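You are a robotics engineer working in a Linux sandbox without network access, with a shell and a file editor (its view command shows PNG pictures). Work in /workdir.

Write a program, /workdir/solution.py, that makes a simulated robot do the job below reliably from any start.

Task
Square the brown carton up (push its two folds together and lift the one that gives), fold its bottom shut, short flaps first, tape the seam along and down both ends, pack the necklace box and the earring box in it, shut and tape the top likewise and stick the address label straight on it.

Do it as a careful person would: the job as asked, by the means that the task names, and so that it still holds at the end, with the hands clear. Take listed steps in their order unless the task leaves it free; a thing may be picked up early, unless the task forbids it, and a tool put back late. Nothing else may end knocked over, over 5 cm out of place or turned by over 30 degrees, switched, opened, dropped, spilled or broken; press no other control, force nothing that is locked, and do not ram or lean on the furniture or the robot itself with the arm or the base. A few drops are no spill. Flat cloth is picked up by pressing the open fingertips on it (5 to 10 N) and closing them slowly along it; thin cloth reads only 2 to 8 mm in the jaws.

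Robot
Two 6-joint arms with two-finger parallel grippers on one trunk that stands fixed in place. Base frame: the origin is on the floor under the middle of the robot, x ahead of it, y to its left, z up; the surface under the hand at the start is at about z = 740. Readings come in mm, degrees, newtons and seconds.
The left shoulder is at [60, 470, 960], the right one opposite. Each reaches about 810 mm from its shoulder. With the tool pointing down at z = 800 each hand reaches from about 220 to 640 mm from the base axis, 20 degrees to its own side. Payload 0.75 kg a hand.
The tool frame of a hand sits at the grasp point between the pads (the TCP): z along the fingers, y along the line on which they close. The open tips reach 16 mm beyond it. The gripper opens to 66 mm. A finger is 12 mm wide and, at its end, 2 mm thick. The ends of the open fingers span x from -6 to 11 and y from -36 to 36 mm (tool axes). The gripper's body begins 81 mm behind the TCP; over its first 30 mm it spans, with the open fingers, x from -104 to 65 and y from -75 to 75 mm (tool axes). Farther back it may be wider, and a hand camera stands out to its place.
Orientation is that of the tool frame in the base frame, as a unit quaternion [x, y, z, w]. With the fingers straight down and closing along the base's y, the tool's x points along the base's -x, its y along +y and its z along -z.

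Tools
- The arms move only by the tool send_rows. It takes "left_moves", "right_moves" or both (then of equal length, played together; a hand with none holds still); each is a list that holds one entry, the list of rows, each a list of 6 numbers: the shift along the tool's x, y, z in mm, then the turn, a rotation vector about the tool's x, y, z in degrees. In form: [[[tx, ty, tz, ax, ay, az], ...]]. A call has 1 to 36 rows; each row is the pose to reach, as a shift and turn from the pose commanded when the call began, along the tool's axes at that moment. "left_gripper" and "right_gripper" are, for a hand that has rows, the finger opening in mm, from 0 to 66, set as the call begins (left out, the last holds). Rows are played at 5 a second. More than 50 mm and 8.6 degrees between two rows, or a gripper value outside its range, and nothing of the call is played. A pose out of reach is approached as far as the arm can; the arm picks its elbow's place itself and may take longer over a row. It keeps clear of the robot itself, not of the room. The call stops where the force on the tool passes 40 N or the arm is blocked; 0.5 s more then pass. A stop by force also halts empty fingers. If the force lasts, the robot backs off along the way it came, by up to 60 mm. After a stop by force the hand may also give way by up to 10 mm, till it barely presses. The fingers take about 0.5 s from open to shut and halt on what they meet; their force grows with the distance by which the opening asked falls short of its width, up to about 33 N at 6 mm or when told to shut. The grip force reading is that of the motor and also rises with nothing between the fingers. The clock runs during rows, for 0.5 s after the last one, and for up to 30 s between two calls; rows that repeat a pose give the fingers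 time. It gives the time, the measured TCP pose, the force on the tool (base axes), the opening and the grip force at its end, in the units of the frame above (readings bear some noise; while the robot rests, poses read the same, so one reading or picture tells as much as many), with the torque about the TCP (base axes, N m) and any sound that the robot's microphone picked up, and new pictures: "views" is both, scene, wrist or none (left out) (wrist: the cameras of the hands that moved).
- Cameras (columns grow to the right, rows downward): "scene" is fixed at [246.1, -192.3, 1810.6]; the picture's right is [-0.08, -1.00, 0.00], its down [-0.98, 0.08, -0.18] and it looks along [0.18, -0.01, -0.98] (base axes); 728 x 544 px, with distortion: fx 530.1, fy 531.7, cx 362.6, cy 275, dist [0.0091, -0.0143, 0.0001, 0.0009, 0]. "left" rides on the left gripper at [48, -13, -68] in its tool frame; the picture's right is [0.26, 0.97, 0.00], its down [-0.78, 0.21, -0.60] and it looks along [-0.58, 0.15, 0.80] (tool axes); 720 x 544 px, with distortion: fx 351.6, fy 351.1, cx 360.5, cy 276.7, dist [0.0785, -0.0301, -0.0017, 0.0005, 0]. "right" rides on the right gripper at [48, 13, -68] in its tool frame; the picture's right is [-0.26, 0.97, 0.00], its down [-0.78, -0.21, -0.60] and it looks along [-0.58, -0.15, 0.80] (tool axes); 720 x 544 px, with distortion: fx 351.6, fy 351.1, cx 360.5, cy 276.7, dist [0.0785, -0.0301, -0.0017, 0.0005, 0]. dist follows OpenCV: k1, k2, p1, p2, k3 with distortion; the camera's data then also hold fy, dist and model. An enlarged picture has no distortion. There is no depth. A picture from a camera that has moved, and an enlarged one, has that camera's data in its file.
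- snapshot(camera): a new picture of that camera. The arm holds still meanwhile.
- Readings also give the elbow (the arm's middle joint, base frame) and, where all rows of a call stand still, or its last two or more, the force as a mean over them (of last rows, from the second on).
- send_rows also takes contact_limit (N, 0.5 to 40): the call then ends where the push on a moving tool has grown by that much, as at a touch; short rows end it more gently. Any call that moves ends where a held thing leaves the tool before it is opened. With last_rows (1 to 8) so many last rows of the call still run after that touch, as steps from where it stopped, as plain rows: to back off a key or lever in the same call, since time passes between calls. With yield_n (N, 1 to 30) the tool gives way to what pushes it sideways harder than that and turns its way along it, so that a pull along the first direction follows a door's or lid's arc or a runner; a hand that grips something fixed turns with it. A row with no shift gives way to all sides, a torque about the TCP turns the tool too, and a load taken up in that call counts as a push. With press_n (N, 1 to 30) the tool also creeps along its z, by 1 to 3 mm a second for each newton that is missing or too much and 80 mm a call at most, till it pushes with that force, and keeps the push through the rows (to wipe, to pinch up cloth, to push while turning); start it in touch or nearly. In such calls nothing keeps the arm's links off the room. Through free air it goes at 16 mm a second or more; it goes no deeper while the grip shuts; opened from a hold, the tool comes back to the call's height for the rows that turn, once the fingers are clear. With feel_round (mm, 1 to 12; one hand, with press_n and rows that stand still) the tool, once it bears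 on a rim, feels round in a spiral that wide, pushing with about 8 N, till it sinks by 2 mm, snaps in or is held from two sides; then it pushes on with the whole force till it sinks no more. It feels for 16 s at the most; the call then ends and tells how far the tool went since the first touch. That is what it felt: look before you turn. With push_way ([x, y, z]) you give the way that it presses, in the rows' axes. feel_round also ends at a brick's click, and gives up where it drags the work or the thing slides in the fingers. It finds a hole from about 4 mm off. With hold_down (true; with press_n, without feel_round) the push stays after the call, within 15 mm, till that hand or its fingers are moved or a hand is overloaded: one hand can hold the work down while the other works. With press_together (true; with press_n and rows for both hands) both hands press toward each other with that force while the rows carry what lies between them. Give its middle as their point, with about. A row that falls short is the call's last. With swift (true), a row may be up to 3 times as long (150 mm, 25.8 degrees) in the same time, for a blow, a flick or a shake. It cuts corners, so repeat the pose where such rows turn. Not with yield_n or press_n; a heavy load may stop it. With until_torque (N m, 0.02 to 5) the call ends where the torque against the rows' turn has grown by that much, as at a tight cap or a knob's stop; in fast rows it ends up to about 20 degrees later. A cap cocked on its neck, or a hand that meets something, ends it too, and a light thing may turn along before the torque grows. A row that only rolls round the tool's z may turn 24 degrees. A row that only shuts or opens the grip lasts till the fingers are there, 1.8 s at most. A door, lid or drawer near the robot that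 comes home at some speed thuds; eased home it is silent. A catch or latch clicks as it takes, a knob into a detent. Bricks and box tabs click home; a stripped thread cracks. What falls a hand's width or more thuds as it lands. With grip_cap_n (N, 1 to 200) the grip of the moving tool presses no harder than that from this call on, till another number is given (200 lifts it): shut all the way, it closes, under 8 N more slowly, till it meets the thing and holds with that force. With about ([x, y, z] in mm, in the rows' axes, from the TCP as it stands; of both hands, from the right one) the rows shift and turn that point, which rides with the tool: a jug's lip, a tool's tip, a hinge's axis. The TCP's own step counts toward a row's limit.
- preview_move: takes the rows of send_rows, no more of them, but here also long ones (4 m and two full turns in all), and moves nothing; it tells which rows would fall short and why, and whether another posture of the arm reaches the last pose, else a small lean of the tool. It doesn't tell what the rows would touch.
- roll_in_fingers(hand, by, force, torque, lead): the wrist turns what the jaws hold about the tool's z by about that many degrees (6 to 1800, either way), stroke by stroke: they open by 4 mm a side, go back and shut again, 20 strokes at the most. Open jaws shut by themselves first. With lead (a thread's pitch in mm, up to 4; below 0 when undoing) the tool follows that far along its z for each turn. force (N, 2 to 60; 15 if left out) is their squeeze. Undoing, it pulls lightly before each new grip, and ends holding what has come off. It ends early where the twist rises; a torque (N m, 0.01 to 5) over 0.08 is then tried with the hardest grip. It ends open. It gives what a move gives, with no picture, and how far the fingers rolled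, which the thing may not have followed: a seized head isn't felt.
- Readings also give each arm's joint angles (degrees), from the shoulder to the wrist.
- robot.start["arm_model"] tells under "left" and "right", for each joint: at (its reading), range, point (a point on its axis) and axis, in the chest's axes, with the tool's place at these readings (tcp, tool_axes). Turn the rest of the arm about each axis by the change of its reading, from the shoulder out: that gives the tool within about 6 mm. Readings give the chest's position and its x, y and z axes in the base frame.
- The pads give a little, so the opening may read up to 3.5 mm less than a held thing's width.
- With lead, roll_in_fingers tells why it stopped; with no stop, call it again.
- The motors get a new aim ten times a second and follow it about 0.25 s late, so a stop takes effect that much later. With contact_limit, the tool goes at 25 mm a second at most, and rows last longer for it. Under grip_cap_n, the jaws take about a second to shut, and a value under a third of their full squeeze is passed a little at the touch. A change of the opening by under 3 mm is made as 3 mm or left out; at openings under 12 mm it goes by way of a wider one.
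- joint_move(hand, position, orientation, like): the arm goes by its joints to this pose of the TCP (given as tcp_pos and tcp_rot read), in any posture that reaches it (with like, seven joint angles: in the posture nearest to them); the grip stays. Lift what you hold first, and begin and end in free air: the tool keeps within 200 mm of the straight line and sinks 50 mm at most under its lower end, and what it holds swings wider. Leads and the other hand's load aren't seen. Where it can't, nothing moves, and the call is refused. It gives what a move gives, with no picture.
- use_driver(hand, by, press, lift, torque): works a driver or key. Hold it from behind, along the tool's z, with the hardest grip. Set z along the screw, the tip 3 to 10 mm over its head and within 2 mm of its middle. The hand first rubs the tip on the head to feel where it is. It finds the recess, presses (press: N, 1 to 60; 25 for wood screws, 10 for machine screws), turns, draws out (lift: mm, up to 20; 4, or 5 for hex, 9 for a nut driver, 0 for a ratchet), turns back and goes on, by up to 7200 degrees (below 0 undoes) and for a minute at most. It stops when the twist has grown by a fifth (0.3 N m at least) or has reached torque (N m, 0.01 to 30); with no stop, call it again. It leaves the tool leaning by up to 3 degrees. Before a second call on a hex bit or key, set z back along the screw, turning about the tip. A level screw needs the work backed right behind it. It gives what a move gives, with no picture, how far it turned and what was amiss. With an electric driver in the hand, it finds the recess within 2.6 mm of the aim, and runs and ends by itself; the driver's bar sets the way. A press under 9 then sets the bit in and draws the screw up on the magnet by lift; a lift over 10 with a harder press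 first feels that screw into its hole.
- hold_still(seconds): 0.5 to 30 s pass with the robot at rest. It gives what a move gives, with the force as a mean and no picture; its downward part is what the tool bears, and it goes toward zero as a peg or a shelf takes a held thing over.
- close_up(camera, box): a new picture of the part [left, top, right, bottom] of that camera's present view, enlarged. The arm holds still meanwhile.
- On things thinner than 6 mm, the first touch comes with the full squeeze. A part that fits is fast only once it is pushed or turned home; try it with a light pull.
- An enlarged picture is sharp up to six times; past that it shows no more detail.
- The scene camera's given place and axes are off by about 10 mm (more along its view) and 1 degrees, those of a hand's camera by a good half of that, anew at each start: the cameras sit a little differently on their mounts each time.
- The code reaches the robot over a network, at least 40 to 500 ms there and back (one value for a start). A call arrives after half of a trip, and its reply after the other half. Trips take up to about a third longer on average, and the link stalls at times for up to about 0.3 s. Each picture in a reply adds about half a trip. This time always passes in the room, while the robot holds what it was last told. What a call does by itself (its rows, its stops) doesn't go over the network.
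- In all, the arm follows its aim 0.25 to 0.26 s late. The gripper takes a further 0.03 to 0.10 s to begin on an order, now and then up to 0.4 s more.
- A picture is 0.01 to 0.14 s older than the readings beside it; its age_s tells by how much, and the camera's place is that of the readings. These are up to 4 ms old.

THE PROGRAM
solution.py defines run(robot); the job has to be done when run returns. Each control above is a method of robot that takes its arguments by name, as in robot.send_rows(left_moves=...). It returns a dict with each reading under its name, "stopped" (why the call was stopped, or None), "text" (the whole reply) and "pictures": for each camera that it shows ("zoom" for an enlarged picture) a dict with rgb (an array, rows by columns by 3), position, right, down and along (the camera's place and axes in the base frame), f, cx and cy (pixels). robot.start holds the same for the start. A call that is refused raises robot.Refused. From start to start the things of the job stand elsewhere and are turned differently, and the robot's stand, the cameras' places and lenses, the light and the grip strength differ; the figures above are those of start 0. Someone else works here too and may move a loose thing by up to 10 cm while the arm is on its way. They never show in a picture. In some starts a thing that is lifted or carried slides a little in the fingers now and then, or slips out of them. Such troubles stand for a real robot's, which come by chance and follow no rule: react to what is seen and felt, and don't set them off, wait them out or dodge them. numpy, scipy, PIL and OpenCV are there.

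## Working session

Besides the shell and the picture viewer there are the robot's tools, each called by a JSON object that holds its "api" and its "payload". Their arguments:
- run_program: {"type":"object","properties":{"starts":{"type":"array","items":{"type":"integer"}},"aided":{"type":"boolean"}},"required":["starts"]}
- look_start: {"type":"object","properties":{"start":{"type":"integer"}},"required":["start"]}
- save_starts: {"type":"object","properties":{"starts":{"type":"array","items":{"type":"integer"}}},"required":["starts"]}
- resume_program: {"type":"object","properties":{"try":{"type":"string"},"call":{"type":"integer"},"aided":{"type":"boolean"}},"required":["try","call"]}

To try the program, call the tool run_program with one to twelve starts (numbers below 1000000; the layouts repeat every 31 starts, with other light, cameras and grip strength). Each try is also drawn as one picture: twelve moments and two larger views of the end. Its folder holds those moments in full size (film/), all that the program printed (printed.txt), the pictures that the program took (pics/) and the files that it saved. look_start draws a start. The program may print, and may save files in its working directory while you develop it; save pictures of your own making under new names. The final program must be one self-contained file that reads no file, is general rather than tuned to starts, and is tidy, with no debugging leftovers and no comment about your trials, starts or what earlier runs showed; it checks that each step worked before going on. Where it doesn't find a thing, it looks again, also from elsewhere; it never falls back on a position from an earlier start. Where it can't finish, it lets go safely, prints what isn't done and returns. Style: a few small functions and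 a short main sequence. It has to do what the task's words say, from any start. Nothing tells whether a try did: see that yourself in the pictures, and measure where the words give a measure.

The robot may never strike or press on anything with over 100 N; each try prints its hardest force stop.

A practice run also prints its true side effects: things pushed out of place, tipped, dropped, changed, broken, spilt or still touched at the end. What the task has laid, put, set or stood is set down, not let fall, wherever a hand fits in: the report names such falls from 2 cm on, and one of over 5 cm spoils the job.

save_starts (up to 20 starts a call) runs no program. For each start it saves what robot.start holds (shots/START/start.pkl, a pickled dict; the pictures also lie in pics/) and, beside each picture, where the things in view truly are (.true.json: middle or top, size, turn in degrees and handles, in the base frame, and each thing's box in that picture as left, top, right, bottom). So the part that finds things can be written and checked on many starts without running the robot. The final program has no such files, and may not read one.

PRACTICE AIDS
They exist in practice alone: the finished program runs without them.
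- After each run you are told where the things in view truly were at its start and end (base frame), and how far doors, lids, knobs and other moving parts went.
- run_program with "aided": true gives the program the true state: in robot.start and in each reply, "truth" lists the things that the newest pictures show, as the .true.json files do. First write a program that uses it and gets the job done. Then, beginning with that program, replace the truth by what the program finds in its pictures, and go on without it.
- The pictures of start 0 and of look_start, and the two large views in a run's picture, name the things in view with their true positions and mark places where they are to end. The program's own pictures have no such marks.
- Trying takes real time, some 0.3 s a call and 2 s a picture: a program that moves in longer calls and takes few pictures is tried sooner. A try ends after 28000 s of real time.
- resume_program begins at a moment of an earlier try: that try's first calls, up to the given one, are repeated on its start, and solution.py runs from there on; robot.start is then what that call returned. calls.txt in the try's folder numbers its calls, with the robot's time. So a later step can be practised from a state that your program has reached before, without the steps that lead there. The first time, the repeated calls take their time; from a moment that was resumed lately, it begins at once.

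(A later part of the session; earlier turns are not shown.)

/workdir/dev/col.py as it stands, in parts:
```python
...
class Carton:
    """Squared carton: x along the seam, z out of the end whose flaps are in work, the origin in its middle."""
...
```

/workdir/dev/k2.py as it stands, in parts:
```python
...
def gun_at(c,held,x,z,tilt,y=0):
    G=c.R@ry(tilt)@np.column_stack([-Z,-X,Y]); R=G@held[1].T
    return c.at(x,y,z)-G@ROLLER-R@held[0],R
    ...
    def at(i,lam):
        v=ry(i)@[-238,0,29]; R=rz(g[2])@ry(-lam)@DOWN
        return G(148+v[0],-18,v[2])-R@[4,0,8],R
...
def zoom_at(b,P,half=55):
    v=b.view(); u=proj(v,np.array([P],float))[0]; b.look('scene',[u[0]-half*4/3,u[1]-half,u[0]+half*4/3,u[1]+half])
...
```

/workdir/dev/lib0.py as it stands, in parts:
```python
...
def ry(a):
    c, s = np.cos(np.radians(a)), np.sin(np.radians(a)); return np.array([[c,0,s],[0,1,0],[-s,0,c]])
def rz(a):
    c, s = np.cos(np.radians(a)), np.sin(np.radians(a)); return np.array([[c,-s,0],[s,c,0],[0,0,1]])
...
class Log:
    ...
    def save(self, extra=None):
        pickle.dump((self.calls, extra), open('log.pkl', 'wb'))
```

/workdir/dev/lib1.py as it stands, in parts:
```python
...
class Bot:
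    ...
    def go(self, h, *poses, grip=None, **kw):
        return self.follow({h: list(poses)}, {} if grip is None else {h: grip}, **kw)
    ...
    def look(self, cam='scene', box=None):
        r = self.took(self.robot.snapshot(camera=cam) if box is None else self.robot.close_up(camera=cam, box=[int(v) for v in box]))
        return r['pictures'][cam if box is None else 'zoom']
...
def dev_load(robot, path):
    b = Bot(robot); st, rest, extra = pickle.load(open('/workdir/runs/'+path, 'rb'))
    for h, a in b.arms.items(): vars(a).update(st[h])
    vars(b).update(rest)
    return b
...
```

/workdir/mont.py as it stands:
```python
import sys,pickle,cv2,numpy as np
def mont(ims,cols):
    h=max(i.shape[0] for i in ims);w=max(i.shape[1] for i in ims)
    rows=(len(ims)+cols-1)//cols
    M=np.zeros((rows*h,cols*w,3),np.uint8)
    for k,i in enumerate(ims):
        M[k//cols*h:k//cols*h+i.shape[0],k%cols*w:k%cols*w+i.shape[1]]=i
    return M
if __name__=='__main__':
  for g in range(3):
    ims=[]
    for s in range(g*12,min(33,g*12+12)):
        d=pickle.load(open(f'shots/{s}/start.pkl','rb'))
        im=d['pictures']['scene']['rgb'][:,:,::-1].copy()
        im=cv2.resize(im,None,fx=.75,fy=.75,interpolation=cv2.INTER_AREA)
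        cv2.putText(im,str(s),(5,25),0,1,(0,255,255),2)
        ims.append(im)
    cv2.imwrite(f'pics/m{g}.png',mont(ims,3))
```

```bash
cd /workdir; cat dev/calib.py dev/col.py dev/k1.py dev/k2.py dev/tools.py; cat mk show
```

```text
from scipy.optimize import least_squares
def eye_pose(h, place, target, roll=0, dip=12):
    """Tool pose that puts the hand's camera at place, with target dip degrees above the picture's middle."""
    s = SIDE[h]
    mount = ortho(np.array([[.26*s, .97, 0], [-.78, .21*s, -.6], [-.58, .15*s, .8]]).T)
    along = unit(np.asarray(target, float)-place); down = unit(Z-along*along[2])
    R = np.column_stack([np.cross(down, along), down, along])@rz(roll)@rx(-dip)@mount.T
    return place-R@[48, -13*s, -68], R
def true_cam(view, off, mount):
    h, q = view['hand'], view['q']; c, C = cam_of(view); C = ortho(C)
    if h is None:
        return c+mount[:3], Rot.from_rotvec(np.radians(mount[3:])).as_matrix()@C
    (p0, R0), (p1, R1) = fk(h, q), fk(h, q+off)
    return p1+R1@(R0.T@(c-p0)+mount[:3]), R1@rx(mount[3])@ry(mount[4])@R0.T@C
def board_frame(centre, yaw=0, tilt=30):
    return centre, rz(yaw)@ry(tilt)@np.array([[0, 0, 1], [-1, 0, 0], [0, -1, 0.]])
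def warp(view, P, cam=None):
    uv = proj(view, P, cam).astype(np.float32)
    return cv2.remap(view['grey'], uv[..., 0], uv[..., 1], cv2.INTER_LINEAR)
def match_board(ref, view, board):
    """Pixels of the same spots of the leaflet in two views."""
    o, B = board; size = np.array([760, 520])
    place = lambda xy: o+(xy-size/2)@B[:, :2].T
    grid = np.dstack(np.meshgrid(np.arange(size[0]), np.arange(size[1]))).astype(float)
    a, b = warp(ref, place(grid)), warp(view, place(grid))
    sift = cv2.SIFT_create(contrastThreshold=.02)
    (ka, da), (kb, db) = sift.detectAndCompute(a, None), sift.detectAndCompute(b, None)
    if min(len(ka), len(kb)) < 20: return None
    m = [x for x, y in cv2.BFMatcher().knnMatch(da, db, 2) if x.distance < .8*y.distance]
    if len(m) < 15: return None
    pa, pb = np.array([ka[x.queryIdx].pt for x in m]), np.array([kb[x.trainIdx].pt for x in m])
    H, good = cv2.findHomography(pa, pb, cv2.RANSAC, 2.)
    if H is None or good.sum() < 15: return None
    spots = cv2.goodFeaturesToTrack(a, 300, .02, 9).reshape(-1, 2).astype(int)
    a = cv2.GaussianBlur(a, (0, 0), 1)
    for _ in range(2):
        b = cv2.GaussianBlur(warp(view, place(cv2.perspectiveTransform(grid, H))), (0, 0), 1)
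        pa, pb = [], []
        for x, y in spots[(spots >= 16).all(1) & (spots < size-16).all(1)]:
            s = cv2.matchTemplate(b[y-15:y+16, x-15:x+16], a[y-11:y+12, x-11:x+12], cv2.TM_CCOEFF_NORMED)
            j, i = np.unravel_index(s.argmax(), s.shape)
            if s[j, i] > .9 and 0 < min(i, j) and max(i, j) < 8:
                pa.append([x, y]); pb.append([x+i-4+peak(*s[j, i-1:i+2]), y+j-4+peak(*s[j-1:j+2, i])])
        if len(pa) < 20: return None
        pa, pb = np.array(pa, float), cv2.perspectiveTransform(np.array([pb], float), H)[0]
        H, good = cv2.findHomography(pa, pb, cv2.RANSAC, .7)
        if H is None or good.sum() < 20: return None
    good = good.ravel() > 0
    return proj(ref, place(pa[good])), proj(view, place(pb[good]))
def peak(a, b, c):
    return .5*(a-c)/min(a-2*b+c, -1e-9)
SPREAD = np.array(([1, .6, .6, 2, 2, 3]+[8, 8, 8, .5, .5, .01])*2+[15, 15, 15, 1.2, 1.2, 1.2]+[150, 15, .05])
def fit_board(ref, pairs, centre):
    """Joint offsets and camera mounts of both arms, the scene camera's error, and the leaflet's plane."""
    def parts(x):
        return {'left': (x[:6], x[6:12]), 'right': (x[12:18], x[18:24]), None: (None, x[24:30])}
    def spots(x, uv):
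        o, B = board_frame(centre+x[30]*X, x[31], 30+x[32]); cam = true_cam(ref, *parts(x)[ref['hand']])
        d = rays(ref, uv, cam)
        return cam[0]+d*((o-cam[0])@B[:, 2]/(d@B[:, 2]))[:, None]
    def misses(y):
        x = y*SPREAD
        return np.concatenate([(proj(v, spots(x, a), true_cam(v, *parts(x)[v['hand']]))-b).ravel() for v, a, b in pairs]+[y])
    y = least_squares(misses, np.zeros(len(SPREAD)), max_nfev=15).x
    fit = least_squares(misses, y, loss='soft_l1', f_scale=.5, max_nfev=15); x = fit.x*SPREAD
    P = spots(x, np.vstack([a for _, a, _ in pairs]))
    return parts(x), board_frame(np.median(P, 0), x[31], 30+x[32]), np.median(np.abs(fit.fun))
LOOKS = {'right': [((280, -480, 1160), -50), ((470, -480, 1160), 100), ((280, 50, 1040), 150), ((280, 50, 1160), 50), ((280, -80, 1040), -50)],
         'left': [((470, 120, 1040), 0), ((380, 120, 1160), -100), ((280, -150, 1160), -100), ((470, -20, 940), 0), ((280, -20, 1160), 150)]}
PARK = {'left': np.array([45, -25, 110, 0, 90, 0.])*[0, 1, 1, 1, 1, 1]+[-10, 0, 0, 0, 0, 0], 'right': np.array([-25, -25, 110, 0, 90, 0.])}
def upright(h, p, R):
    sol = ik_all(h, p, R)
    return sol[0] if sol and (sol[0] > LO+2).all() and (sol[0] < HI-2).all() else None
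def calibrate(b):
    centre = np.array([740, -200, 870.]); pairs = []
    def glance(h, place, roll, dip=12):
        q = upright(h, *eye_pose(h, np.array(place, float), centre, roll, dip))
        if q is None: return None
        b.swing({h: q})
        return b.view(h)
    def add(view):
        m = view and match_board(ref, view, board)
        if m: pairs.append((view, *m))
        print('view', view and view['hand'], m and len(m[0]))
    for h in SIDE: b.jump(h, *fk(h, b.arms[h].q))
    b.swing(PARK)
    ref = glance('right', (300, -250, 1040), 0, 20); board = board_frame(centre)
    for h in LOOKS:
        for place, roll in LOOKS[h]:
            add(glance(h, place, roll))
            if len(pairs) == 2:
                _, board, _ = fit_board(ref, pairs, centre); centre = board[0]
        b.swing({h: PARK[h]})
    scene = b.view('scene')
    uv = proj(scene, [board[0]+board[1]@[i, j, 0] for i in (-220, 220) for j in (-160, 160)])
    add(b.view('scene', box_round(scene, uv)))
    parts, board, miss = fit_board(ref, pairs, centre)
    for h in SIDE: b.arms[h].set_offsets(*parts[h])
    b.scene_error = parts[None][1]; b.board = board
    print('calibrated', miss, parts, board)
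    return ref, pairs
def box_round(pic, uv, pad=0):
    size = np.array(pic['rgb'].shape[1::-1])
    return np.r_[np.clip(uv.min(0)-pad, 0, size-40), np.clip(uv.max(0)+pad, 40, size)]
import itertools
class Box:
    def __init__(self, centre, R, size):
        self.c, self.R, self.half = np.asarray(centre, float), R, np.asarray(size, float)/2
    def moved(self, p, R):
        return Box(p+R@self.c, R@self.R, self.half*2)
    def skin(self, step=12):
        g = np.stack(np.meshgrid(*[np.linspace(-1, 1, int(2*a/step)+2) for a in self.half]), -1).reshape(-1, 3)
        return self.c+(g[np.abs(g).max(1) > .999]*self.half)@self.R.T
def span(lo, hi):
    return Box(np.add(lo, hi)/2, np.eye(3), np.abs(np.subtract(hi, lo)))
def rod(a, b, width):
    return Box((a+b)/2, tool(b-a, [.1, .2, 1]), (width, width, np.linalg.norm(b-a)))
BODY = [span((-22, -75, -103), (22, 75, -81)), span((-104, -22, -111), (-22, 22, -96)), span((-125, -22, -145), (-22, 22, -111)),
        span((22, -24, -92), (65, 24, -66)), span((-32, -32, -200), (32, 32, -103))]
BODY_SKIN = np.vstack([box.skin(14) for box in BODY])
FINGER = np.vstack([np.linspace(np.add(a, np.subtract(b, a)*t), np.add(c, np.subtract(d, c)*t), 8) for t in (0, .5, 1)
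                    for a, b, c, d in (((-1, 0, 16), (9, 0, 16), (-34, 4, -62), (31, 4, -62)), ((-1, 2, 16), (9, 2, 16), (-34, 33, -62), (31, 33, -62)))])
def hull(h, q, opening):
    """Balls that cover the hand and the arm. The fingertips may touch, so theirs have a radius below zero."""
    p, R, _, pts = chain(h, q)
    finger = FINGER+[0, opening/2, 0]; slack = -18*np.clip((finger[:, 2]+50)/66, 0, 1)
    arm = np.vstack([np.linspace(pts[3], pts[2], 9), np.linspace(pts[2], pts[1], 7)[1:5]])
    hand = p+np.vstack([finger, finger*[1, -1, 1], BODY_SKIN])@R.T
    return np.vstack([hand, arm]), np.r_[slack, slack, np.zeros(len(BODY_SKIN)), np.full(len(arm), 42)]
def arm_boxes(h, q, opening):
    p, R, _, pts = chain(h, q); w = opening/2
    fingers = [span((-34, -w-33, -81), (31, w+33, -25)), span((-17, -w-17, -25), (20, w+17, 16))]
    return [box.moved(p, R) for box in BODY+fingers]+[rod(pts[3], pts[2], 76), rod(pts[2], pts[1], 80)]
def gaps(P, radii, boxes):
    R = np.hstack([b.R for b in boxes]); shift = np.concatenate([b.c@b.R for b in boxes]); half = np.concatenate([b.half for b in boxes])
    d = (np.abs(P@R-shift)-half).reshape(len(P), -1, 3); out = np.maximum(d, 0)
    depth = np.minimum(np.maximum(np.maximum(d[..., 0], d[..., 1]), d[..., 2]), 0)
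    return (np.sqrt(np.einsum('ijk,ijk->ij', out, out))+depth-radii[:, None]).min(0)
def clearances(h, q, opening, boxes, load=None, touch=False):
    P, radii = hull(h, q, opening)
    if load is not None:
        p, R = fk(h, q); P = np.vstack([P, p+load@R.T]); radii = np.r_[radii, np.zeros(len(load))]
    return gaps(P, radii if touch else np.maximum(radii, 0), boxes)
def clearance(h, q, opening, boxes, load=None):
    return clearances(h, q, opening, boxes, load, True).min()
def joint_margin(q):
    return min((q-LO).min(), (HI-q).min(), q[2]-12)
def trace(h, poses, q):
    qs = []
    for last, pose_ in zip(poses[:1]+poses, poses):
        parts = 1+int(ang(last[1], pose_[1])/15)
        for k in range(parts):
            new = ik(h, *(pose_ if k == parts-1 else between(last, pose_, (k+1)/parts)), q)
            if new is None or joint_margin(new) < 2 or new[4]*np.sign(q[4]) < 12 or np.abs(new-q).max() > 60: return None
            q = new
        qs.append(q)
    return qs
def rate(h, poses, opening, rooms, bar=-99, load=None, enough=30):
    """The best way of the arm through these poses: its score and its joint angles."""
    best = (bar, None)
    for first in ik_all(h, *poses[0]):
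        qs = trace(h, poses, first)
        if qs is None: continue
        cost = max(max(0, 20-joint_margin(q))*.6+max(0, 25-abs(q[4]))*.5 for q in qs)+.03*np.abs(np.diff(qs, axis=0)).sum()+.02*abs(first[3])
        score = enough-cost
        for q, room in list(zip(qs, rooms))[::-1]:
            if score <= best[0]: break
            score = min(score, clearance(h, q, opening, room, load)-cost)
        if score > best[0]: best = (score, qs)
    return best
def choose(h, options, opening, rooms, load=None):
    """options: key -> poses. Gives the key, the poses and the joint angles of the one with most room."""
    best = (-25, None, None)
    for key, poses in options.items():
        score, qs = rate(h, poses, opening, rooms if isinstance(rooms[0], list) else [rooms]*len(poses), best[0], load)
        if qs: best = (score, key, qs)
    if best[1] is None: raise RuntimeError(f'the {h} hand has no way')
    print('   choose', h, np.round(best[1], 1), 'score', round(best[0]), best[2][0].round(), best[2][-1].round())
    return best[1], options[best[1]], best[2]
SWEEP = np.array([10, 9, 7, 3.5, 3.5, 2.5])
def route(h, a, b, opening, boxes, load=None):
    """Joint angles to pass on a free way from a to b."""
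    ends = [(q, clearances(h, q, opening, boxes, load)-3) for q in (a, b)]
    def free(u, v):
        for t in sorted(np.linspace(0, 1, int(np.abs(v-u)@SWEEP/30)+2)[1:], key=lambda t: abs(t-.6)):
            q = u+(v-u)*t; need = np.minimum(25, np.minimum(*(gap+np.abs(q-end)@SWEEP*.04 for end, gap in ends)))
            if (clearances(h, q, opening, boxes, load) < need).any(): return False
        return True
    def raised(q, dz):
        p, R = fk(h, q); up = ik(h, p+dz*Z, R, q)
        return up if up is not None and joint_margin(up) > 2 and np.abs(up-q).max() < 60 else np.clip(q-[0, dz/8, 0, 0, 0, 0], LO+2, HI-2)
    for via in [[]]+[[raised(q, dz) for q in qs] for dz in (60, 130, 220) for qs in ((a,), (b,), (a, b))]:
        if all(free(u, v) for u, v in zip([a]+via, via+[b])): return via+[b]
    rng = np.random.default_rng(0); trees = [[a]], [[b]]
    nearest = lambda tree, q: min(tree, key=lambda way: np.abs(way[-1]-q)@SWEEP)
    for k in range(1500):
        aim = np.clip(a+(b-a)*rng.random()+rng.normal(size=6)*[25, 25, 25, 40, 35, 40]-[0, 15, 0, 0, 0, 0], LO+3, HI-3)
        way = nearest(trees[k % 2], aim); step = aim-way[-1]
        q = way[-1]+step*min(1, rng.choice([60, 200, 500])/(np.abs(step)@SWEEP))
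        if not free(way[-1], q): continue
        trees[k % 2].append(way+[q]); rest = nearest(trees[1-k % 2], q)
        if free(q, rest[-1]):
            way = (way+[q]+rest[::-1])[::1-2*(k % 2)]; short = []
            while len(way) > 1:
                way = way[next(i for i in range(len(way)-1, 0, -1) if i == 1 or free(way[0], way[i])):]; short.append(way[0])
            return short
    raise RuntimeError(f'the {h} arm has no free way')
def other(h): return 'left' if h == 'right' else 'right'
def around(b, h, boxes):
    a = b.arms[other(h)]
    return boxes+arm_boxes(a.h, a.goal, a.opening)
def travel(b, h, q, boxes, grip=None, load=None):
    a = b.arms[h]
    for via in route(h, a.goal, q, a.opening if grip is None else grip, around(b, h, boxes), load):
        b.swing({h: via}, {} if grip is None else {h: grip})
    if np.abs(a.q-q).max() > 12: print('POSTURE', a.q, q); b.jump(h, *fk(h, q), q)
def aimed(heading, dip, roll=0):
    """Tool that points along heading, dipped; without roll it closes level and its block is up."""
    return rz(heading)@ry(dip-90)@DOWN@rz(roll)
def finger_at(P, R, y=0):
    return np.asarray(P, float)-R@[4, y, 16], R

LONG, WIDE, TALL, FLAP, CARD = 210, 150, 101, 75, 3.5
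class Carton:
    """Squared carton: x along the seam, z out of the end whose flaps are in work, the origin in its middle."""
    def __init__(self, centre, R):
        self.c, self.R = np.asarray(centre, float), R
    def at(self, x, y, z):
        return self.c+self.R@[x, y, z]
    def flap(self, side, end, angle):
        """Middle of the hinge, way to the free edge and outward normal. side: 0, 2 short flaps; 1, 3 long ones."""
        out = rz(90*side)@X; short = side % 2 == 0; s, c = np.sin(np.radians(angle)), np.cos(np.radians(angle))
        hinge = out*(LONG if short else WIDE)/2+Z*end*(TALL/2-CARD*short)
        return self.at(*hinge), self.R@(Z*end*c-out*s), self.R@(Z*end*s+out*c)
    def boxes(self, upper=(0, 0, 0, 0), lower=(0, 0, 0, 0)):
        parts = []
        for side in range(4):
            out = rz(90*side)@X; deep, wide = (LONG, WIDE) if side % 2 == 0 else (WIDE, LONG)
            parts.append(Box(self.at(*out*(deep+CARD)/2), self.R@rz(90*side), (CARD, wide, TALL)))
            for end, angles in ((1, upper), (-1, lower)):
                if angles[side] is None: continue
                hinge, way, normal = self.flap(side, end, angles[side])
                parts.append(Box(hinge+way*FLAP/2+normal*CARD/2, np.column_stack([normal, np.cross(way, normal), way]), (CARD, wide, FLAP)))
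        return parts
def dev_room(truth):
    room = [span((250, -700, 660), (1100, 1000, 740)), span((-400, -650, 633), (175, 650, 835))]
    for n in ('necklace box', 'earring box', 'label feeder', 'red tape gun'):
        if n in truth: t = truth[n]; room.append(Box(t['centre'], rz(t['yaw']), t['size']))
    if 'carton leaflet' in truth:
        t = truth['carton leaflet']; o, B = board_frame(np.array(t['centre']), t['yaw']+90); room.append(Box(o, B, (420, 301, 10)))
    return room
TRUTH7 = {'necklace box': dict(centre=[426, 289, 755], size=[50, 120, 30], yaw=180), 'earring box': dict(centre=[341, 282, 757], size=[50, 70, 34], yaw=-69),
          'label feeder': dict(centre=[533, 206, 777], size=[120, 118, 75], yaw=-122), 'red tape gun': dict(centre=[424, -465, 769], size=[307, 125, 58], yaw=16),
          'carton leaflet': dict(centre=[731, -118, 873], yaw=-83)}
def over(yaw): return rz(yaw)@DOWN
C7 = Carton((416, -62, 818.5), rz(-89)@np.column_stack([X, Z, -Y]))
def chuck(c, y, z, x, tilt, flip):
    """right hand, open, tips along the carton's y"""
    R = c.R@rot(Y, -tilt)@tool(-X, Y*flip)
    return finger_at(c.at(x, y, z), R)
def turned(c, pivot, deg, lift):
    Q = rot(c.R[:, 0], deg)
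    return Carton(pivot+Q@(c.c-pivot)+lift*Z, Q@c.R)
def jaw(c, h, y, z, squeeze, tilt, flip):
    """open hand against an end wall, tips along the carton's y, wrist toward +z by tilt"""
    s = SIDE[h]
    return finger_at(c.at(-s*(108.5-squeeze), y, z), c.R@rot(Y, s*tilt)@tool(s*X, Y*flip))
def nip(c, h, y, depth, dip, flip):
    """jaws on the free edge of a short flap"""
    return c.at(-SIDE[h]*106.75, y, 122-depth), c.R@rx(-dip)@tool(-Z, X*flip)
def nipl(c, x, depth, slant, flip):
    """right jaws on the free edge of the upper long flap"""
    return c.at(x, 76.75, 125.5-depth), c.R@ry(slant)@tool(-Z, Y*flip)
def rolled(c, deg, shift):
    return Carton(c.c+shift, rot(c.R[:, 0], -deg)@c.R)
def tipping(c, shift, swirl):
    return [Carton(c.c+shift*d/90+l*Z, rz(swirl*np.sin(np.radians(2*d)))@rot(c.R[:, 0], -d)@c.R) for d, l in ((0,0),(10,45),(25,80),(45,95),(65,90),(90,70),(90,46))]
def nips(c, lean_, flip, y=55, z=108):
    """right jaws on the right short flap, from above and from its free end"""
    return c.at(106.75, y, z), c.R@rx(lean_)@tool(-Y, X*flip)
def tipped(c, to, yaw):
    out=[]
    for d, l in ((0,0),(10,55),(25,100),(45,120),(65,120),(90,100),(90,47)):
        out.append(Carton(np.r_[c.c[:2]+(np.array(to)-c.c[:2])*d/90, c.c[2]+l], rz(yaw*d/90)@rot(c.R[:,0],-d)@c.R))
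    return out
def back(p, d): return p[0]-d*p[1][:,2], p[1]
def standing(b, high=125.5, up=1):
    t=b.truth['brown carton']; R=rz(t['yaw'])
    return Carton(np.r_[np.array(t['centre'][:2])+R[:2,1]*76.75, 740+high], R)
def fence(c, h, way):
    """the other hand's half of the room"""
    return Box(c.at(0,0,0)-way*100+Z*200, tool(way, Z), (260,400,200))
def fold_plan(c, h, side, angles, room, others, r=55, x=0):
    out=c.R@rz(90*side)@X; inward=np.degrees(np.arctan2(-out[1],-out[0]))
    def spot(th, gap=0):
        hinge,way,normal=c.flap(side,1,th); return hinge+r*way+(CARD+gap)*normal-c.R[:,0]*45*(side%2)
    def state(th):
        a=list(others); a[side]=th; return a
    opts={}
    for head in (-40,-20,0,20,40):
        for d0,d1 in ((45,60),(55,70),(60,80)) if angles[-1]>100 else ((35,45),(45,55),(55,65)):
            for roll in (0,90,180,-90):
                R=lambda th:aimed(inward+head,d0+(d1-d0)*max(0,th)/angles[-1],roll)
                opts[head,d0,roll]=[finger_at(spot(0,25),R(0))]+[finger_at(spot(th),R(th)) for th in angles]
    rooms=[room+c.boxes(state(th))+[fence(c,h,out)] for th in [0]+list(angles)]
    return choose(h,opts,0,rooms)
def raised(a,up):
    p,R=a.aim; home=unit([60-p[0],470*SIDE[a.h]-p[1],0])
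    for k in range(8):
        q=ik(a.h,p+Z*up+home*12*k,R,a.goal)
        if q is not None and joint_margin(q)>4: break
    return p+Z*up+home*12*k,R
def lift(b,hs,up=60): b.follow({h:[raised(b.arms[h],up)] for h in hs},speed=12)
def fold(b, c, sides, angles, room, others, rep):
    plans={h:fold_plan(c,h,s,angles,room,others) for h,s in sides.items()}
    for h,(k,poses,qs) in plans.items(): travel(b,h,qs[0],room+c.boxes(others),0)
    b.follow({h:p[1][1:] for h,p in plans.items()},speed=8); rep(angles[-1])
def astride(c,side,x,z,y,lean_,flip):
    Q=c.R@rz(90*side); R=Q@tool(-Z,X*flip)@ry(-lean_)
    return finger_at(c.c+Q@[x,y,47+z],R)
def crimp_plan(c,h,side,room):
    opts={(y,l,f):[astride(c,side,x,z,y,l,f) for x,z in ((98,62),(94,-32),(102,-32))] for y in (-20,0,20) for l in (0,10,20,-10,-20) for f in (1,-1)}
    up=[70,0,70,0]; up[side]=None
    return choose(h,opts,66,room+c.boxes(up))
def crimp(b,c,h,side,room,rep):
    key,p,qs=crimp_plan(c,h,side,room); travel(b,h,qs[0],room+c.boxes([70,0,70,0]),66)
    b.go(h,p[1],p[2],speed=10); b.grip(h,14); b.grip(h,14); b.grip(h,66); b.go(h,(p[2][0]+75*Z,p[2][1])); rep('off')

def astride_seam(c,x,y,z,heading,dip,roll): return finger_at(c.at(x,y,54+z),aimed(heading,dip,roll))
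def gun_in_tool(b):
    t=b.truth['red tape gun']; a=b.R
    ce=a.R.T@(t['centre']-a.p); d=ce-a.R.T@(t['handles'][0]-a.p)
    G=ry(-np.degrees(np.arctan2(d[2],d[0])))
    G=G@rz(np.degrees(np.arcsin(d[1]/np.linalg.norm(d)))-11)
    return ce,G
HANG=(np.array([66,20.5,70]),ry(-41.7))
ROLLER=np.array([141.5,-48.5,0])
GUN=[span((-153,-30,-17),(-27,-6,17)),span((-14,-44,-29),(92,61,29)),span((90,-60,-29),(153,-20,29))]
def gun_at(c,held,x,z,tilt,y=0):
    G=c.R@ry(tilt)@np.column_stack([-Z,-X,Y]); R=G@held[1].T
    return c.at(x,y,z)-G@ROLLER-R@held[0],R
def gun_skin(held): return np.vstack([g.moved(*held).skin(20) for g in GUN])
def gun_boxes(held,p,R): return [g.moved(*held).moved(p,R) for g in GUN]
def hold_plan(c,room):
    extra=[]
    for x,z in ((-125,0),(-110,66),(-45,66)):
        p,R=gun_at(c,HANG,x,z,0); extra+=gun_boxes(HANG,p,R)+arm_boxes('right',min(ik_all('right',p,R),key=lambda q:abs(q[3])),22)
    yaw=np.degrees(np.arctan2(c.R[1,0],c.R[0,0]))
    opts={(x,hd,dip,roll):[astride_seam(c,x,y,z,yaw+hd,dip,roll) for y,z in ((16,75),(16,45),(8,20),(0,0))] for x in (35,50) for hd in (-35,-45,-55) for dip in (45,52,60) for roll in (0,180)}
    return choose('left',opts,66,room+extra+c.boxes([90,90,90,90]))
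def take_gun(b,room,g=(424,-465,16)):
    G=lambda x,y,z:np.array([g[0],g[1],740.])+rz(g[2])@[x,y,z]
    def at(i,lam):
        v=ry(i)@[-238,0,29]; R=rz(g[2])@ry(-lam)@DOWN
        return G(148+v[0],-18,v[2])-R@[4,0,8],R
    p,R=at(0,0)
    travel(b,'right',min(ik_all('right',p+100*Z,R),key=lambda q:abs(q[3])),room,66); b.go('right',(p,R)); b.settle('right'); b.grip('right',0); b.grip('right',0)
    b.go('right',*[at(i,lam) for i,lam in ((15,20),(30,55),(42,80),(52,80),(62,80))],speed=12,turn=4)
    p,R=at(62,80); b.go('right',(p+50*Z,R),speed=10)
    b.go('right',(p+110*Z,rz(g[2])@ry(-50)@DOWN),speed=10,turn=3)
def roller_now(b,c):
    t=b.truth['red tape gun']; ce,G=gun_in_tool(b); a=b.R
    return c.R.T@(a.p+a.R@(ce+G@ROLLER)-c.c)
def zoom_at(b,P,half=55):
    v=b.view(); u=proj(v,np.array([P],float))[0]; b.look('scene',[u[0]-half*4/3,u[1]-half,u[0]+half*4/3,u[1]+half])
def side_plan(c,room,x=-30):
    yaw=np.degrees(np.arctan2(c.R[1,0],c.R[0,0]))
    slab=[Box(c.at(0,-50,250),c.R,(700,170,390))]
    opts={(hd,dip,roll):[astride_seam(c,x,58,z,yaw+hd,dip,roll) for z in (30,0)] for hd in (-60,-75,-90) for dip in (35,45,55) for roll in (0,180,90,-90)}
    return choose('left',opts,0,room+slab+c.boxes([90,90,90,90]))
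def eye_at(b,h,P,frm,room,load=None):
    a=b.arms[h]; d=unit(np.subtract(P,frm)); opts={}
    for roll in range(0,360,30):
        cam=np.array([-.25,.06*SIDE[h],1.05]); A=tool(cam,Y); R=tool(d,[.3,.5,.2])@rz(roll)@A.T
        opts[roll]=[(np.asarray(frm,float)-R@[48,-13*SIDE[h],-68],R)]
    k,p,q=choose(h,opts,66,around(b,h,room)); travel(b,h,q[0],room,66); return b.view(h)
import sys,glob
sys.path.insert(0,'/workdir')
from mont import mont
def load_view(run,name,state):
    f=glob.glob(f'/workdir/runs/{run}*/pics/{name}*.png')[0]
    v=json.load(open(f[:-4]+'.json')); v['rgb']=cv2.imread(f)[...,::-1].copy()
    st,rest,_=pickle.load(open(glob.glob(f'/workdir/runs/{state[0]}*/state_{state[1]}.pkl')[0],'rb'))
    h=[k for k in ('left','right') if k in f.split('/')[-1]]; h=h[0] if h else None
    v['hand']=h; v['q']=h and st[h]['q']-st[h]['off']
    v['cam']=true_cam(v,st[h]['off'],st[h]['mount']) if h else true_cam(v,None,rest['scene_error'])
    return v,st,rest
def overlay(v,lines,box=None,S=4,gain=1.3):
    im=v['rgb'][...,::-1]; x0,y0,x1,y1=box or (0,0,im.shape[1],im.shape[0])
    im=cv2.convertScaleAbs(cv2.resize(im[y0:y1,x0:x1],None,fx=S,fy=S,interpolation=cv2.INTER_CUBIC),alpha=gain)
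    for L in lines:
        uv=(proj(v,np.array(L,float))+.5-[x0,y0])*S
        if np.abs(uv).max()<2e4: cv2.polylines(im,[np.round(uv*8).astype(np.int32)],False,(255,255,0),1,cv2.LINE_AA,3)
    return im
def why(h, poses, opening, rooms, load=None):
    if not isinstance(rooms[0], list): rooms=[rooms]*len(poses)
    sols=ik_all(h,*poses[0])
    if not sols: print('no ik at first'); return
    q=min(sols,key=lambda q:abs(q[3])); s=''
    for p,room in zip(poses,rooms):
        n=ik(h,*p,q)
        if n is None: print('  out of reach',p[0]); continue
        q=n; g=clearances(h,q,opening,room,load,True); print('  ',p[0].round(),q.round(),'gap',g.min().round(),'box',g.argmin(),'of',len(g))
#!/bin/sh
cd /workdir; cat dev/lib0.py dev/vis0.py dev/lib1.py dev/calib.py dev/col.py $(for f in "$@"; do echo dev/$f.py; done) > solution.py; python3 -m py_compile solution.py
#!/usr/bin/env python3
import sys,glob,cv2
sys.path.insert(0,'/workdir')
from mont import mont
run=glob.glob('/workdir/runs/'+sys.argv[1]+'*')[0]; sel=sys.argv[2] if len(sys.argv)>2 else ':'; cols=int(sys.argv[3]) if len(sys.argv)>3 else 2; sc=float(sys.argv[4]) if len(sys.argv)>4 else 1
fs=sorted(glob.glob(run+'/pics/*.png'))
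fs=eval('fs[%s]'%sel) if ':' in sel else [fs[int(i)] for i in sel.split(',')]
ims=[]
for f in fs:
    im=cv2.resize(cv2.imread(f),None,fx=sc,fy=sc,interpolation=cv2.INTER_AREA); cv2.putText(im,f.split('/')[-1][:-4],(4,16),0,.55,(0,255,255),2); ims.append(im)
cv2.imwrite('/workdir/pics/a.png',mont(ims,cols)); print(len(fs),'pictures')
```

```bash
cd /workdir; cat dev/e24.py dev/e25.py dev/e26.py dev/e27.py dev/e30.py; cat runs/060_start7/printed.txt; ./show 060 "[6,10]" 2 1 2>&1 | tail -2; python -c "
from PIL import Image
a=Image.open('runs/060_start7/pics/255_zoom.png');b=Image.open('runs/060_start7/pics/262_zoom.png');print(a.size,b.size)
c=Image.new('RGB',(a.width+b.width,max(a.height,b.height)));c.paste(a,(0,0));c.paste(b,(a.width,0));c.save('pics/a.png')"
```

```text
c0=Carton((412,-116.5,865.5),rz(-89))
def gripnear(c,depth,lift=0,x=0,slant=-10): return c.at(x,-76.75,125.5-depth+lift), c.R@ry(slant)@tool(-Z,Y)
turn=[Carton(c0.c+[-5*k,95*k,0],rz(-89+49*k)) for k in (0,.33,.66,1)]
opts={(s,f):[(p,R@rz(f)) for p,R in [gripnear(c0,-25,0,0,s),gripnear(c0,10,0,0,s)]+[gripnear(c,10,25,0,s) for c in turn]+[gripnear(turn[-1],10,0,0,s),gripnear(turn[-1],-30,0,0,s)]] for s in (-20,-10,0,10) for f in (0,180)}
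def run(robot):
    robot=Log(robot); b=dev_load(robot,'052_start7/state_stand40.pkl')
    room=dev_room(TRUTH7)
    def rep(t): b.look(); b.brief(t)
    rep('start'); c=standing(b)
    fold(b,c,{'left':2,'right':0},[0,15,30,45,60,75,90,105,122],room,[0,0,0,0],rep); lift(b,SIDE,80)
    travel(b,'left',PARK['left'],room+c.boxes([55,0,55,0])); rep('short')
    for side in (0,2): crimp(b,standing(b),'right',side,room,rep)
    c=standing(b); dev_save(b,'crimped')
    if min(b.truth[s+' bottom flap']['now'] for s in ('left','right'))<85: return
    fold(b,c,{'right':3,'left':1},[0,15,30,45,60,75,92],room,[90,0,90,0],rep); lift(b,['left'],80)
    dev_save(b,'long'); rep('long'); print(standing(b).c)
    c=standing(b); k,p,q=hold_plan(c,room)
    travel(b,'left',q[0],room+c.boxes([90,45,90,90]),66); b.go('left',*p[1:],speed=8); b.settle('left',tries=1)
    b.go('left',(p[-1][0]-7*Z,p[-1][1]),speed=4); rep('hold'); b.say()
    lift(b,['right'],80); rep('held'); c=standing(b)
    take_gun(b,room+c.boxes([90]*4)); rep('gun'); print(gun_in_tool(b),b.truth['red tape gun'])
    dev_save(b,'gun')
VIA=[(150,90,0,-250),(-30,90,0,-140),(-150,80,0,-40),(-160,5,0,0)]
c=Carton((403,-13,865.5),rz(-39))
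def run(robot):
    robot=Log(robot); b=dev_load(robot,'054_start7/state_gun.pkl')
    room=dev_room({k:v for k,v in TRUTH7.items() if 'gun' not in k})+c.boxes([90]*4)
    held=gun_in_tool(b); known=set(b.truth)
    def rep(t):
        b.look(); b.brief(t); print('     roller',roller_now(b,c),'F',b.R.force.round(),[v for k,v in b.truth.items() if 'tape' in k and 'gun' not in k])
    G=lambda *a:gun_at(c,held,*a)
    b.go('right',*[G(*a) for a in VIA],speed=20,turn=3); b.settle('right'); rep('pre')
    b.go('right',G(-122,5,0),speed=5); rep('near')
    b.go('right',G(-112,5,0),speed=3); rep('press')
    b.go('right',G(-112,30,0),G(-112,54,0),speed=5); rep('up')
    b.go('right',G(-109,61,0),G(-100,61,0),G(-70,61,0),speed=5); rep('top'); zoom_at(b,c.at(-70,0,50)); b.look('left'); b.look('right')
    dev_save(b,'tape1')
c=Carton((403,-13,865.5),rz(-39))
def run(robot):
    robot=Log(robot); b=dev_load(robot,'055_start7/state_tape1.pkl')
    room=dev_room({k:v for k,v in TRUTH7.items() if 'gun' not in k})
    held=(np.array([68.6,20.6,67.9]),ry(-40)); 
    def rep(t):
        b.look(); b.brief(t); print('     roller',roller_now(b,c),'F',b.R.force.round())
    G=lambda *a:gun_at(c,held,*a)
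    b.go('right',G(-105,66,0),G(-105,76,0),G(-85,76,0),G(-75,62,0),speed=5); rep('top'); held0=held
    b.go('right',G(-55,62,0),speed=5); rep('-55')
    lift(b,['left'],50); rep('letgo')
    k,p,q=side_plan(c,room,20); travel(b,'left',q[0],room+c.boxes([90]*4)+gun_boxes(held,*b.R.aim),0); b.go('left',p[1],(p[1][0]-8*Z,p[1][1]),speed=6); rep('side')
    b.go('right',G(20,62,10),speed=6); rep(20); b.go('right',G(90,62,25),speed=6); rep(90); zoom_at(b,c.at(0,0,50),80)
    dev_save(b,'tape2')
    b.go('right',G(105,63,35),G(114,58,42),G(114,45,48),speed=4,turn=3); rep('corner')
    b.go('right',G(112,20,52),speed=4); rep('20'); b.go('right',G(112,-2,52),speed=4); rep('-2'); zoom_at(b,c.at(60,0,50),80)
    dev_save(b,'tape3')
c=Carton((403,-13,865.5),rz(-39))
def run(robot):
    robot=Log(robot); b=dev_load(robot,'056_start7/state_tape3.pkl')
    room=dev_room({k:v for k,v in TRUTH7.items() if 'gun' not in k})+c.boxes([90]*4)
    held=(np.array([68.6,20.6,67.9]),ry(-40)); 
    def rep(t):
        b.look(); t_=b.truth['red tape gun']; d=c.R.T@np.subtract(t_['handles'][0],t_['centre'])
        print(t,'roller',roller_now(b,c),'tilt',round(np.degrees(np.arctan2(d[0],d[2]))-11),'e',b.R.p-b.R.aim[0],b.truth['brown carton']['centre'])
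    G=lambda *a:gun_at(c,held,*a)
    b.go('right',G(120,20,52),G(118,42,56),G(108,46,62),speed=8); rep('off')
    b.go('right',G(98,50,66),speed=4); rep('press')
    b.go('right',G(98,30,66),speed=4); rep(30); b.go('right',G(98,5,66),speed=4); rep(5)
    b.go('right',G(135,5,52),G(150,60,30),G(150,70,0,-200),speed=10); rep('away')
    lift(b,['left'],60)
    eye_at(b,'left',c.at(-108,0,20),c.at(-230,110,150),room)
    zoom_at(b,c.at(0,0,50),90)
    dev_save(b,'tape4')
c=Carton((403,-13,865.5),rz(-39))
def run(robot):
    robot=Log(robot); b=dev_load(robot,'055_start7/state_tape1.pkl')
    room=dev_room({k:v for k,v in TRUTH7.items() if 'gun' not in k})
    held=(np.array([68.6,20.6,67.9]),ry(-40)); 
    def rep(t):
        b.look(); t_=b.truth['red tape gun']; d=c.R.T@np.subtract(t_['handles'][0],t_['centre'])
        print(t,'roller',roller_now(b,c),'tilt',round(np.degrees(np.arctan2(d[0],d[2]))-11),'e',b.R.p-b.R.aim[0])
    G=lambda *a:gun_at(c,held,*a)
    b.go('right',G(-105,66,0),G(-105,76,0),G(-85,76,0),G(-75,62,0),G(-65,62,0),speed=5)
    lift(b,['left'],50)
    k,p,q=side_plan(c,room,20); travel(b,'left',q[0],room+c.boxes([90]*4)+gun_boxes(held,*b.R.aim),0); b.go('left',p[1],(p[1][0]-8*Z,p[1][1]),speed=6)
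    dev_save(b,'side')
    b.go('right',G(-65,82,0),G(-45,79,0),speed=5); rep('up')
    for x,z in ((-25,76),(-5,74),(15,72),(35,70)):
        b.go('right',G(x-18,z,0),G(x,z,0),speed=5); rep(z)
    zoom_at(b,c.at(0,0,50),80)
    b.go('right',G(35,80,0),G(50,80,-30),G(50,60,-30),speed=5); rep('back tilt'); b.go('right',G(95,60,-30),speed=5); rep('back tilt')
    b.go('right',G(95,90,-20),G(150,90,0,-150),speed=10); zoom_at(b,c.at(0,0,50),80)
  EXTRA 425.6 send_rows {'heard': 'rip'}
   choose left [-75  45 -90] score 15 [34. 46. 48. 45. 80.  4.] [34. 47. 52. 46. 76.  1.]
SAVED side after call 5 t 434.7
up roller [-42.9  -4.4  71.2] tilt 0 e [ 0.6 -0.1 -2.8]
76 roller [-22.1  -2.1  69.4] tilt 0 e [ 0.4  1.2 -2.6]
74 roller [-4.9 -2.4 67.7] tilt 0 e [ 0.4  0.5 -1.4]
72 roller [19.1 -1.5 65.9] tilt -1 e [-0.4  0.1 -1.8]
  EXTRA 445.9 send_rows {'heard': 'snap'}
70 roller [36.  -1.1 66.1] tilt 0 e [0.1 0.4 0.2]
  EXTRA None close_up {'3.40 times; it has an f, cx and cy of its own': ''}
  EXTRA 453.9 send_rows {'heard': 'rip'}
back tilt roller [57.2  0.4 65.2] tilt -31 e [-0.7  0.2  4.2]
back tilt roller [102.    0.4  65.5] tilt -31 e [-0.2 -1.1  5.4]
  EXTRA 463.8 send_rows {'heard': 'snap'}
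  EXTRA None close_up {'3.40 times; it has an f, cx and cy of its own': ''}
                                                 ~~~^^^
ValueError: invalid literal for int() with base 10: '[6'
(728, 543) (728, 543)
```

View /workdir/pics/a.png

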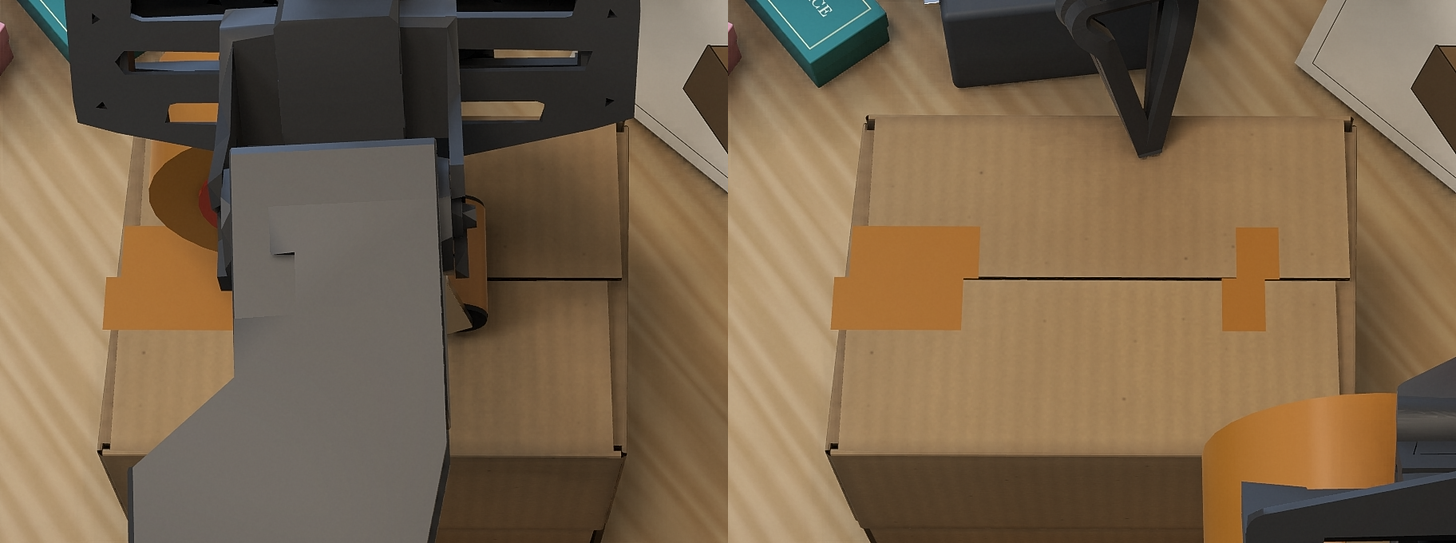

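```bash
cd /workdir
cat > dev/e31.py <<'E'
c=Carton((405,-15,865.5),rz(-39))
def run(robot):
    robot=Log(robot); b=dev_load(robot,'060_start7/state_side.pkl')
    held=(np.array([68.6,20.6,67.9]),ry(-40)); 
    def rep(t):
        print(t,'e',b.R.p-b.R.aim[0],'F',b.R.force)
    G=lambda *a:gun_at(c,held,*a)
    for x,z in ((-45,62),(-27,63.5),(-9,65),(9,66.5),(27,68),(45,69.5),(63,67.5),(81,65.5),(99,63.5)):
        b.go('right',G(x-14,z,0),G(x,z,0),speed=5); rep((x,z))
    b.go('right',G(95,90,0),G(150,90,0,-150),speed=10); rep('free'); zoom_at(b,c.at(0,0,50),80)
    b.look('right')
E
./mk k1 k2 e31
```

```text
(no output)
```

{"api": "resume_program", "payload": {"try": "060_start7", "call": 193, "aided": true}}

```text
start 7: the program ran to its end; ended at 455 s after 13 calls; force stops 0; side effects: carton back bottom is still touched; tape gun is still touched; picture: runs/061_start7/film.png
truly, at the start (base frame, mm): brown carton middle [415.0, -60.0, 742.0], turned -89.0 degrees; necklace box middle [366.0, 119.0, 755.0], turned -120.0 degrees; brown carton inside top [371.0, -61.0, 818.0], turned -89.0 degrees; earring box middle [341.0, 282.0, 757.0], turned -69.0 degrees; address label middle [501.0, 226.0, 815.0], turned -122.0 degrees; label feeder middle [533.0, 206.0, 777.0], turned -122.0 degrees; brown carton left bottom flap middle [330.0, -32.0, 748.0], turned to 0.0 degrees (shut 90.0, open 0.0); brown carton front bottom flap middle [327.0, -62.0, 742.0], turned to 0.0 degrees (shut 90.0, open 0.0); brown carton left wall middle [415.0, -30.0, 748.0], turned to 2.0 degrees (shut 90.0, open 0.0); brown carton back bottom flap middle [330.0, -212.0, 751.0], turned to 0.0 degrees (shut 90.0, open 0.0); brown carton back wall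 middle [419.0, -210.0, 751.0], turned to 178.0 degrees (shut 90.0, open 0.0); brown carton left top flap middle [500.0, -28.0, 748.0], turned to 0.0 degrees (shut 90.0, open 0.0); brown carton front top flap middle [504.0, -58.0, 742.0], turned to 0.0 degrees (shut 90.0, open 0.0); brown carton back top flap middle [508.0, -208.0, 751.0], turned to 0.0 degrees (shut 90.0, open 0.0); duster middle [336.0, 502.0, 760.0], its own corners [[322.0, 521.0, 741.0], [285.0, 430.0, 746.0], [390.0, 440.0, 741.0], [392.0, 612.0, 741.0]], 18% lying open
truly, at the end (base frame, mm): brown carton middle [353.0, -73.0, 866.0], turned -39.0 degrees; necklace box middle [426.0, 289.0, 755.0], turned 180.0 degrees; brown carton inside top [401.0, -14.0, 911.0], turned -39.0 degrees; earring box middle [341.0, 282.0, 757.0], turned -69.0 degrees; address label middle [501.0, 226.0, 815.0], turned -122.0 degrees; brown carton back bottom flap middle [431.0, 12.0, 917.0], turned to 90.3 degrees (shut 90.0, open 0.0); brown carton back wall middle [455.0, 42.0, 866.0], turned to 92.5 degrees (shut 90.0, open 0.0); brown carton right bottom flap middle [458.0, -58.0, 912.0], turned to 91.7 degrees (shut 90.0, open 0.0); brown carton front bottom flap middle [377.0, -44.0, 917.0], turned to 90.2 degrees (shut 90.0, open 0.0); brown carton left bottom flap middle [350.0, 27.0, 913.0], turned to 90.0 degrees (shut 90.0, open 0.0); red tape gun middle [391.0, -195.0, 1093.0], turned -128.0 degrees; brown carton right wall middle [486.0, -84.0, 866.0], turned to 87.5 degrees (shut 90.0, open 0.0); brown carton left wall middle [321.0, 52.0, 866.0], turned to 87.5 degrees (shut 90.0, open 0.0); brown carton left top flap middle [322.0, 52.0, 782.0], turned to 1.2 degrees (shut 90.0, open 0.0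); brown carton front top flap middle [354.0, -71.0, 778.0], turned to 3.2 degrees (shut 90.0, open 0.0); label feeder middle [533.0, 206.0, 777.0], turned -122.0 degrees
truly, parts that move: brown carton left bottom flap turns from 90 (shut) to 0 (open) degrees: 0 at the start, 0 to 90 on the way, 90 at the end; brown carton front bottom flap turns from 90 (shut) to 0 (open) degrees: 0 at the start, 0 to 90.3 on the way, 90.2 at the end; brown carton left wall turns from 90 (shut) to 0 (open) degrees: 2 at the start, 2 to 87.6 on the way, 87.5 at the end; brown carton back bottom flap turns from 90 (shut) to 0 (open) degrees: 0 at the start, 0 to 90.3 on the way, 90.3 at the end; brown carton back wall turns from 90 (shut) to 0 (open) degrees: 178 at the start, 92.4 to 178 on the way, 92.5 at the end; brown carton left top flap turns from 90 (shut) to 0 (open) degrees: 0 at the start, 0 to 1.2 on the way, 1.2 at the end; brown carton front top flap turns from 90 (shut) to 0 (open) degrees: 0 at the start, 0 to 3.4 on the way, 3.2 at the end; brown carton back top flap turns from 90 (shut) to 0 (open) degrees: 0 at the start, 0 to 0 on the way, 0 at the end
  EXTRA 436.4 send_rows {'heard': 'rip'}
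(-45, 62) e [-1.7 -1.3  8.1] F [ 8.5 17.   8.2]
(-27, 63.5) e [-1.7 -0.4  6.5] F [ 8.6 17.5  7.8]
  EXTRA 439.5 send_rows {'heard': 'rip'}
(-9, 65) e [-1.8 -0.2  5.1] F [ 9.4 17.3  6.9]
(9, 66.5) e [-1.2 -0.5  3.5] F [ 9.4 15.2  4.8]
(27, 68) e [-0.9  0.   1.7] F [11.1 17.   7.3]
(45, 69.5) e [-0.8 -0.4  2.5] F [ -2.3  -1.6 -12.9]
(63, 67.5) e [-1.  -0.3  2.8] F [ 9.1 11.5  4.3]
  EXTRA 447.3 send_rows {'heard': 'snap'}
(81, 65.5) e [-0.9 -0.1  3.7] F [-3.7 -3.2 -6. ]
(99, 63.5) e [-0.7 -1.2  5.4] F [-12.9  -9.8 -13.9]
free e [ 0.8 -0.3 -0.4] F [11.4  7.2  3.4]
  EXTRA None close_up {'3.40 times; it has an f, cx and cy of its own': ''}
```

```bash
cd /workdir; ls runs/061_start7/pics; ./show 061 "-2:" 2 1
```

```text
256_scene.json
256_scene.png
257_zoom.json
257_zoom.png
258_right.json
258_right.png
2 pictures
```

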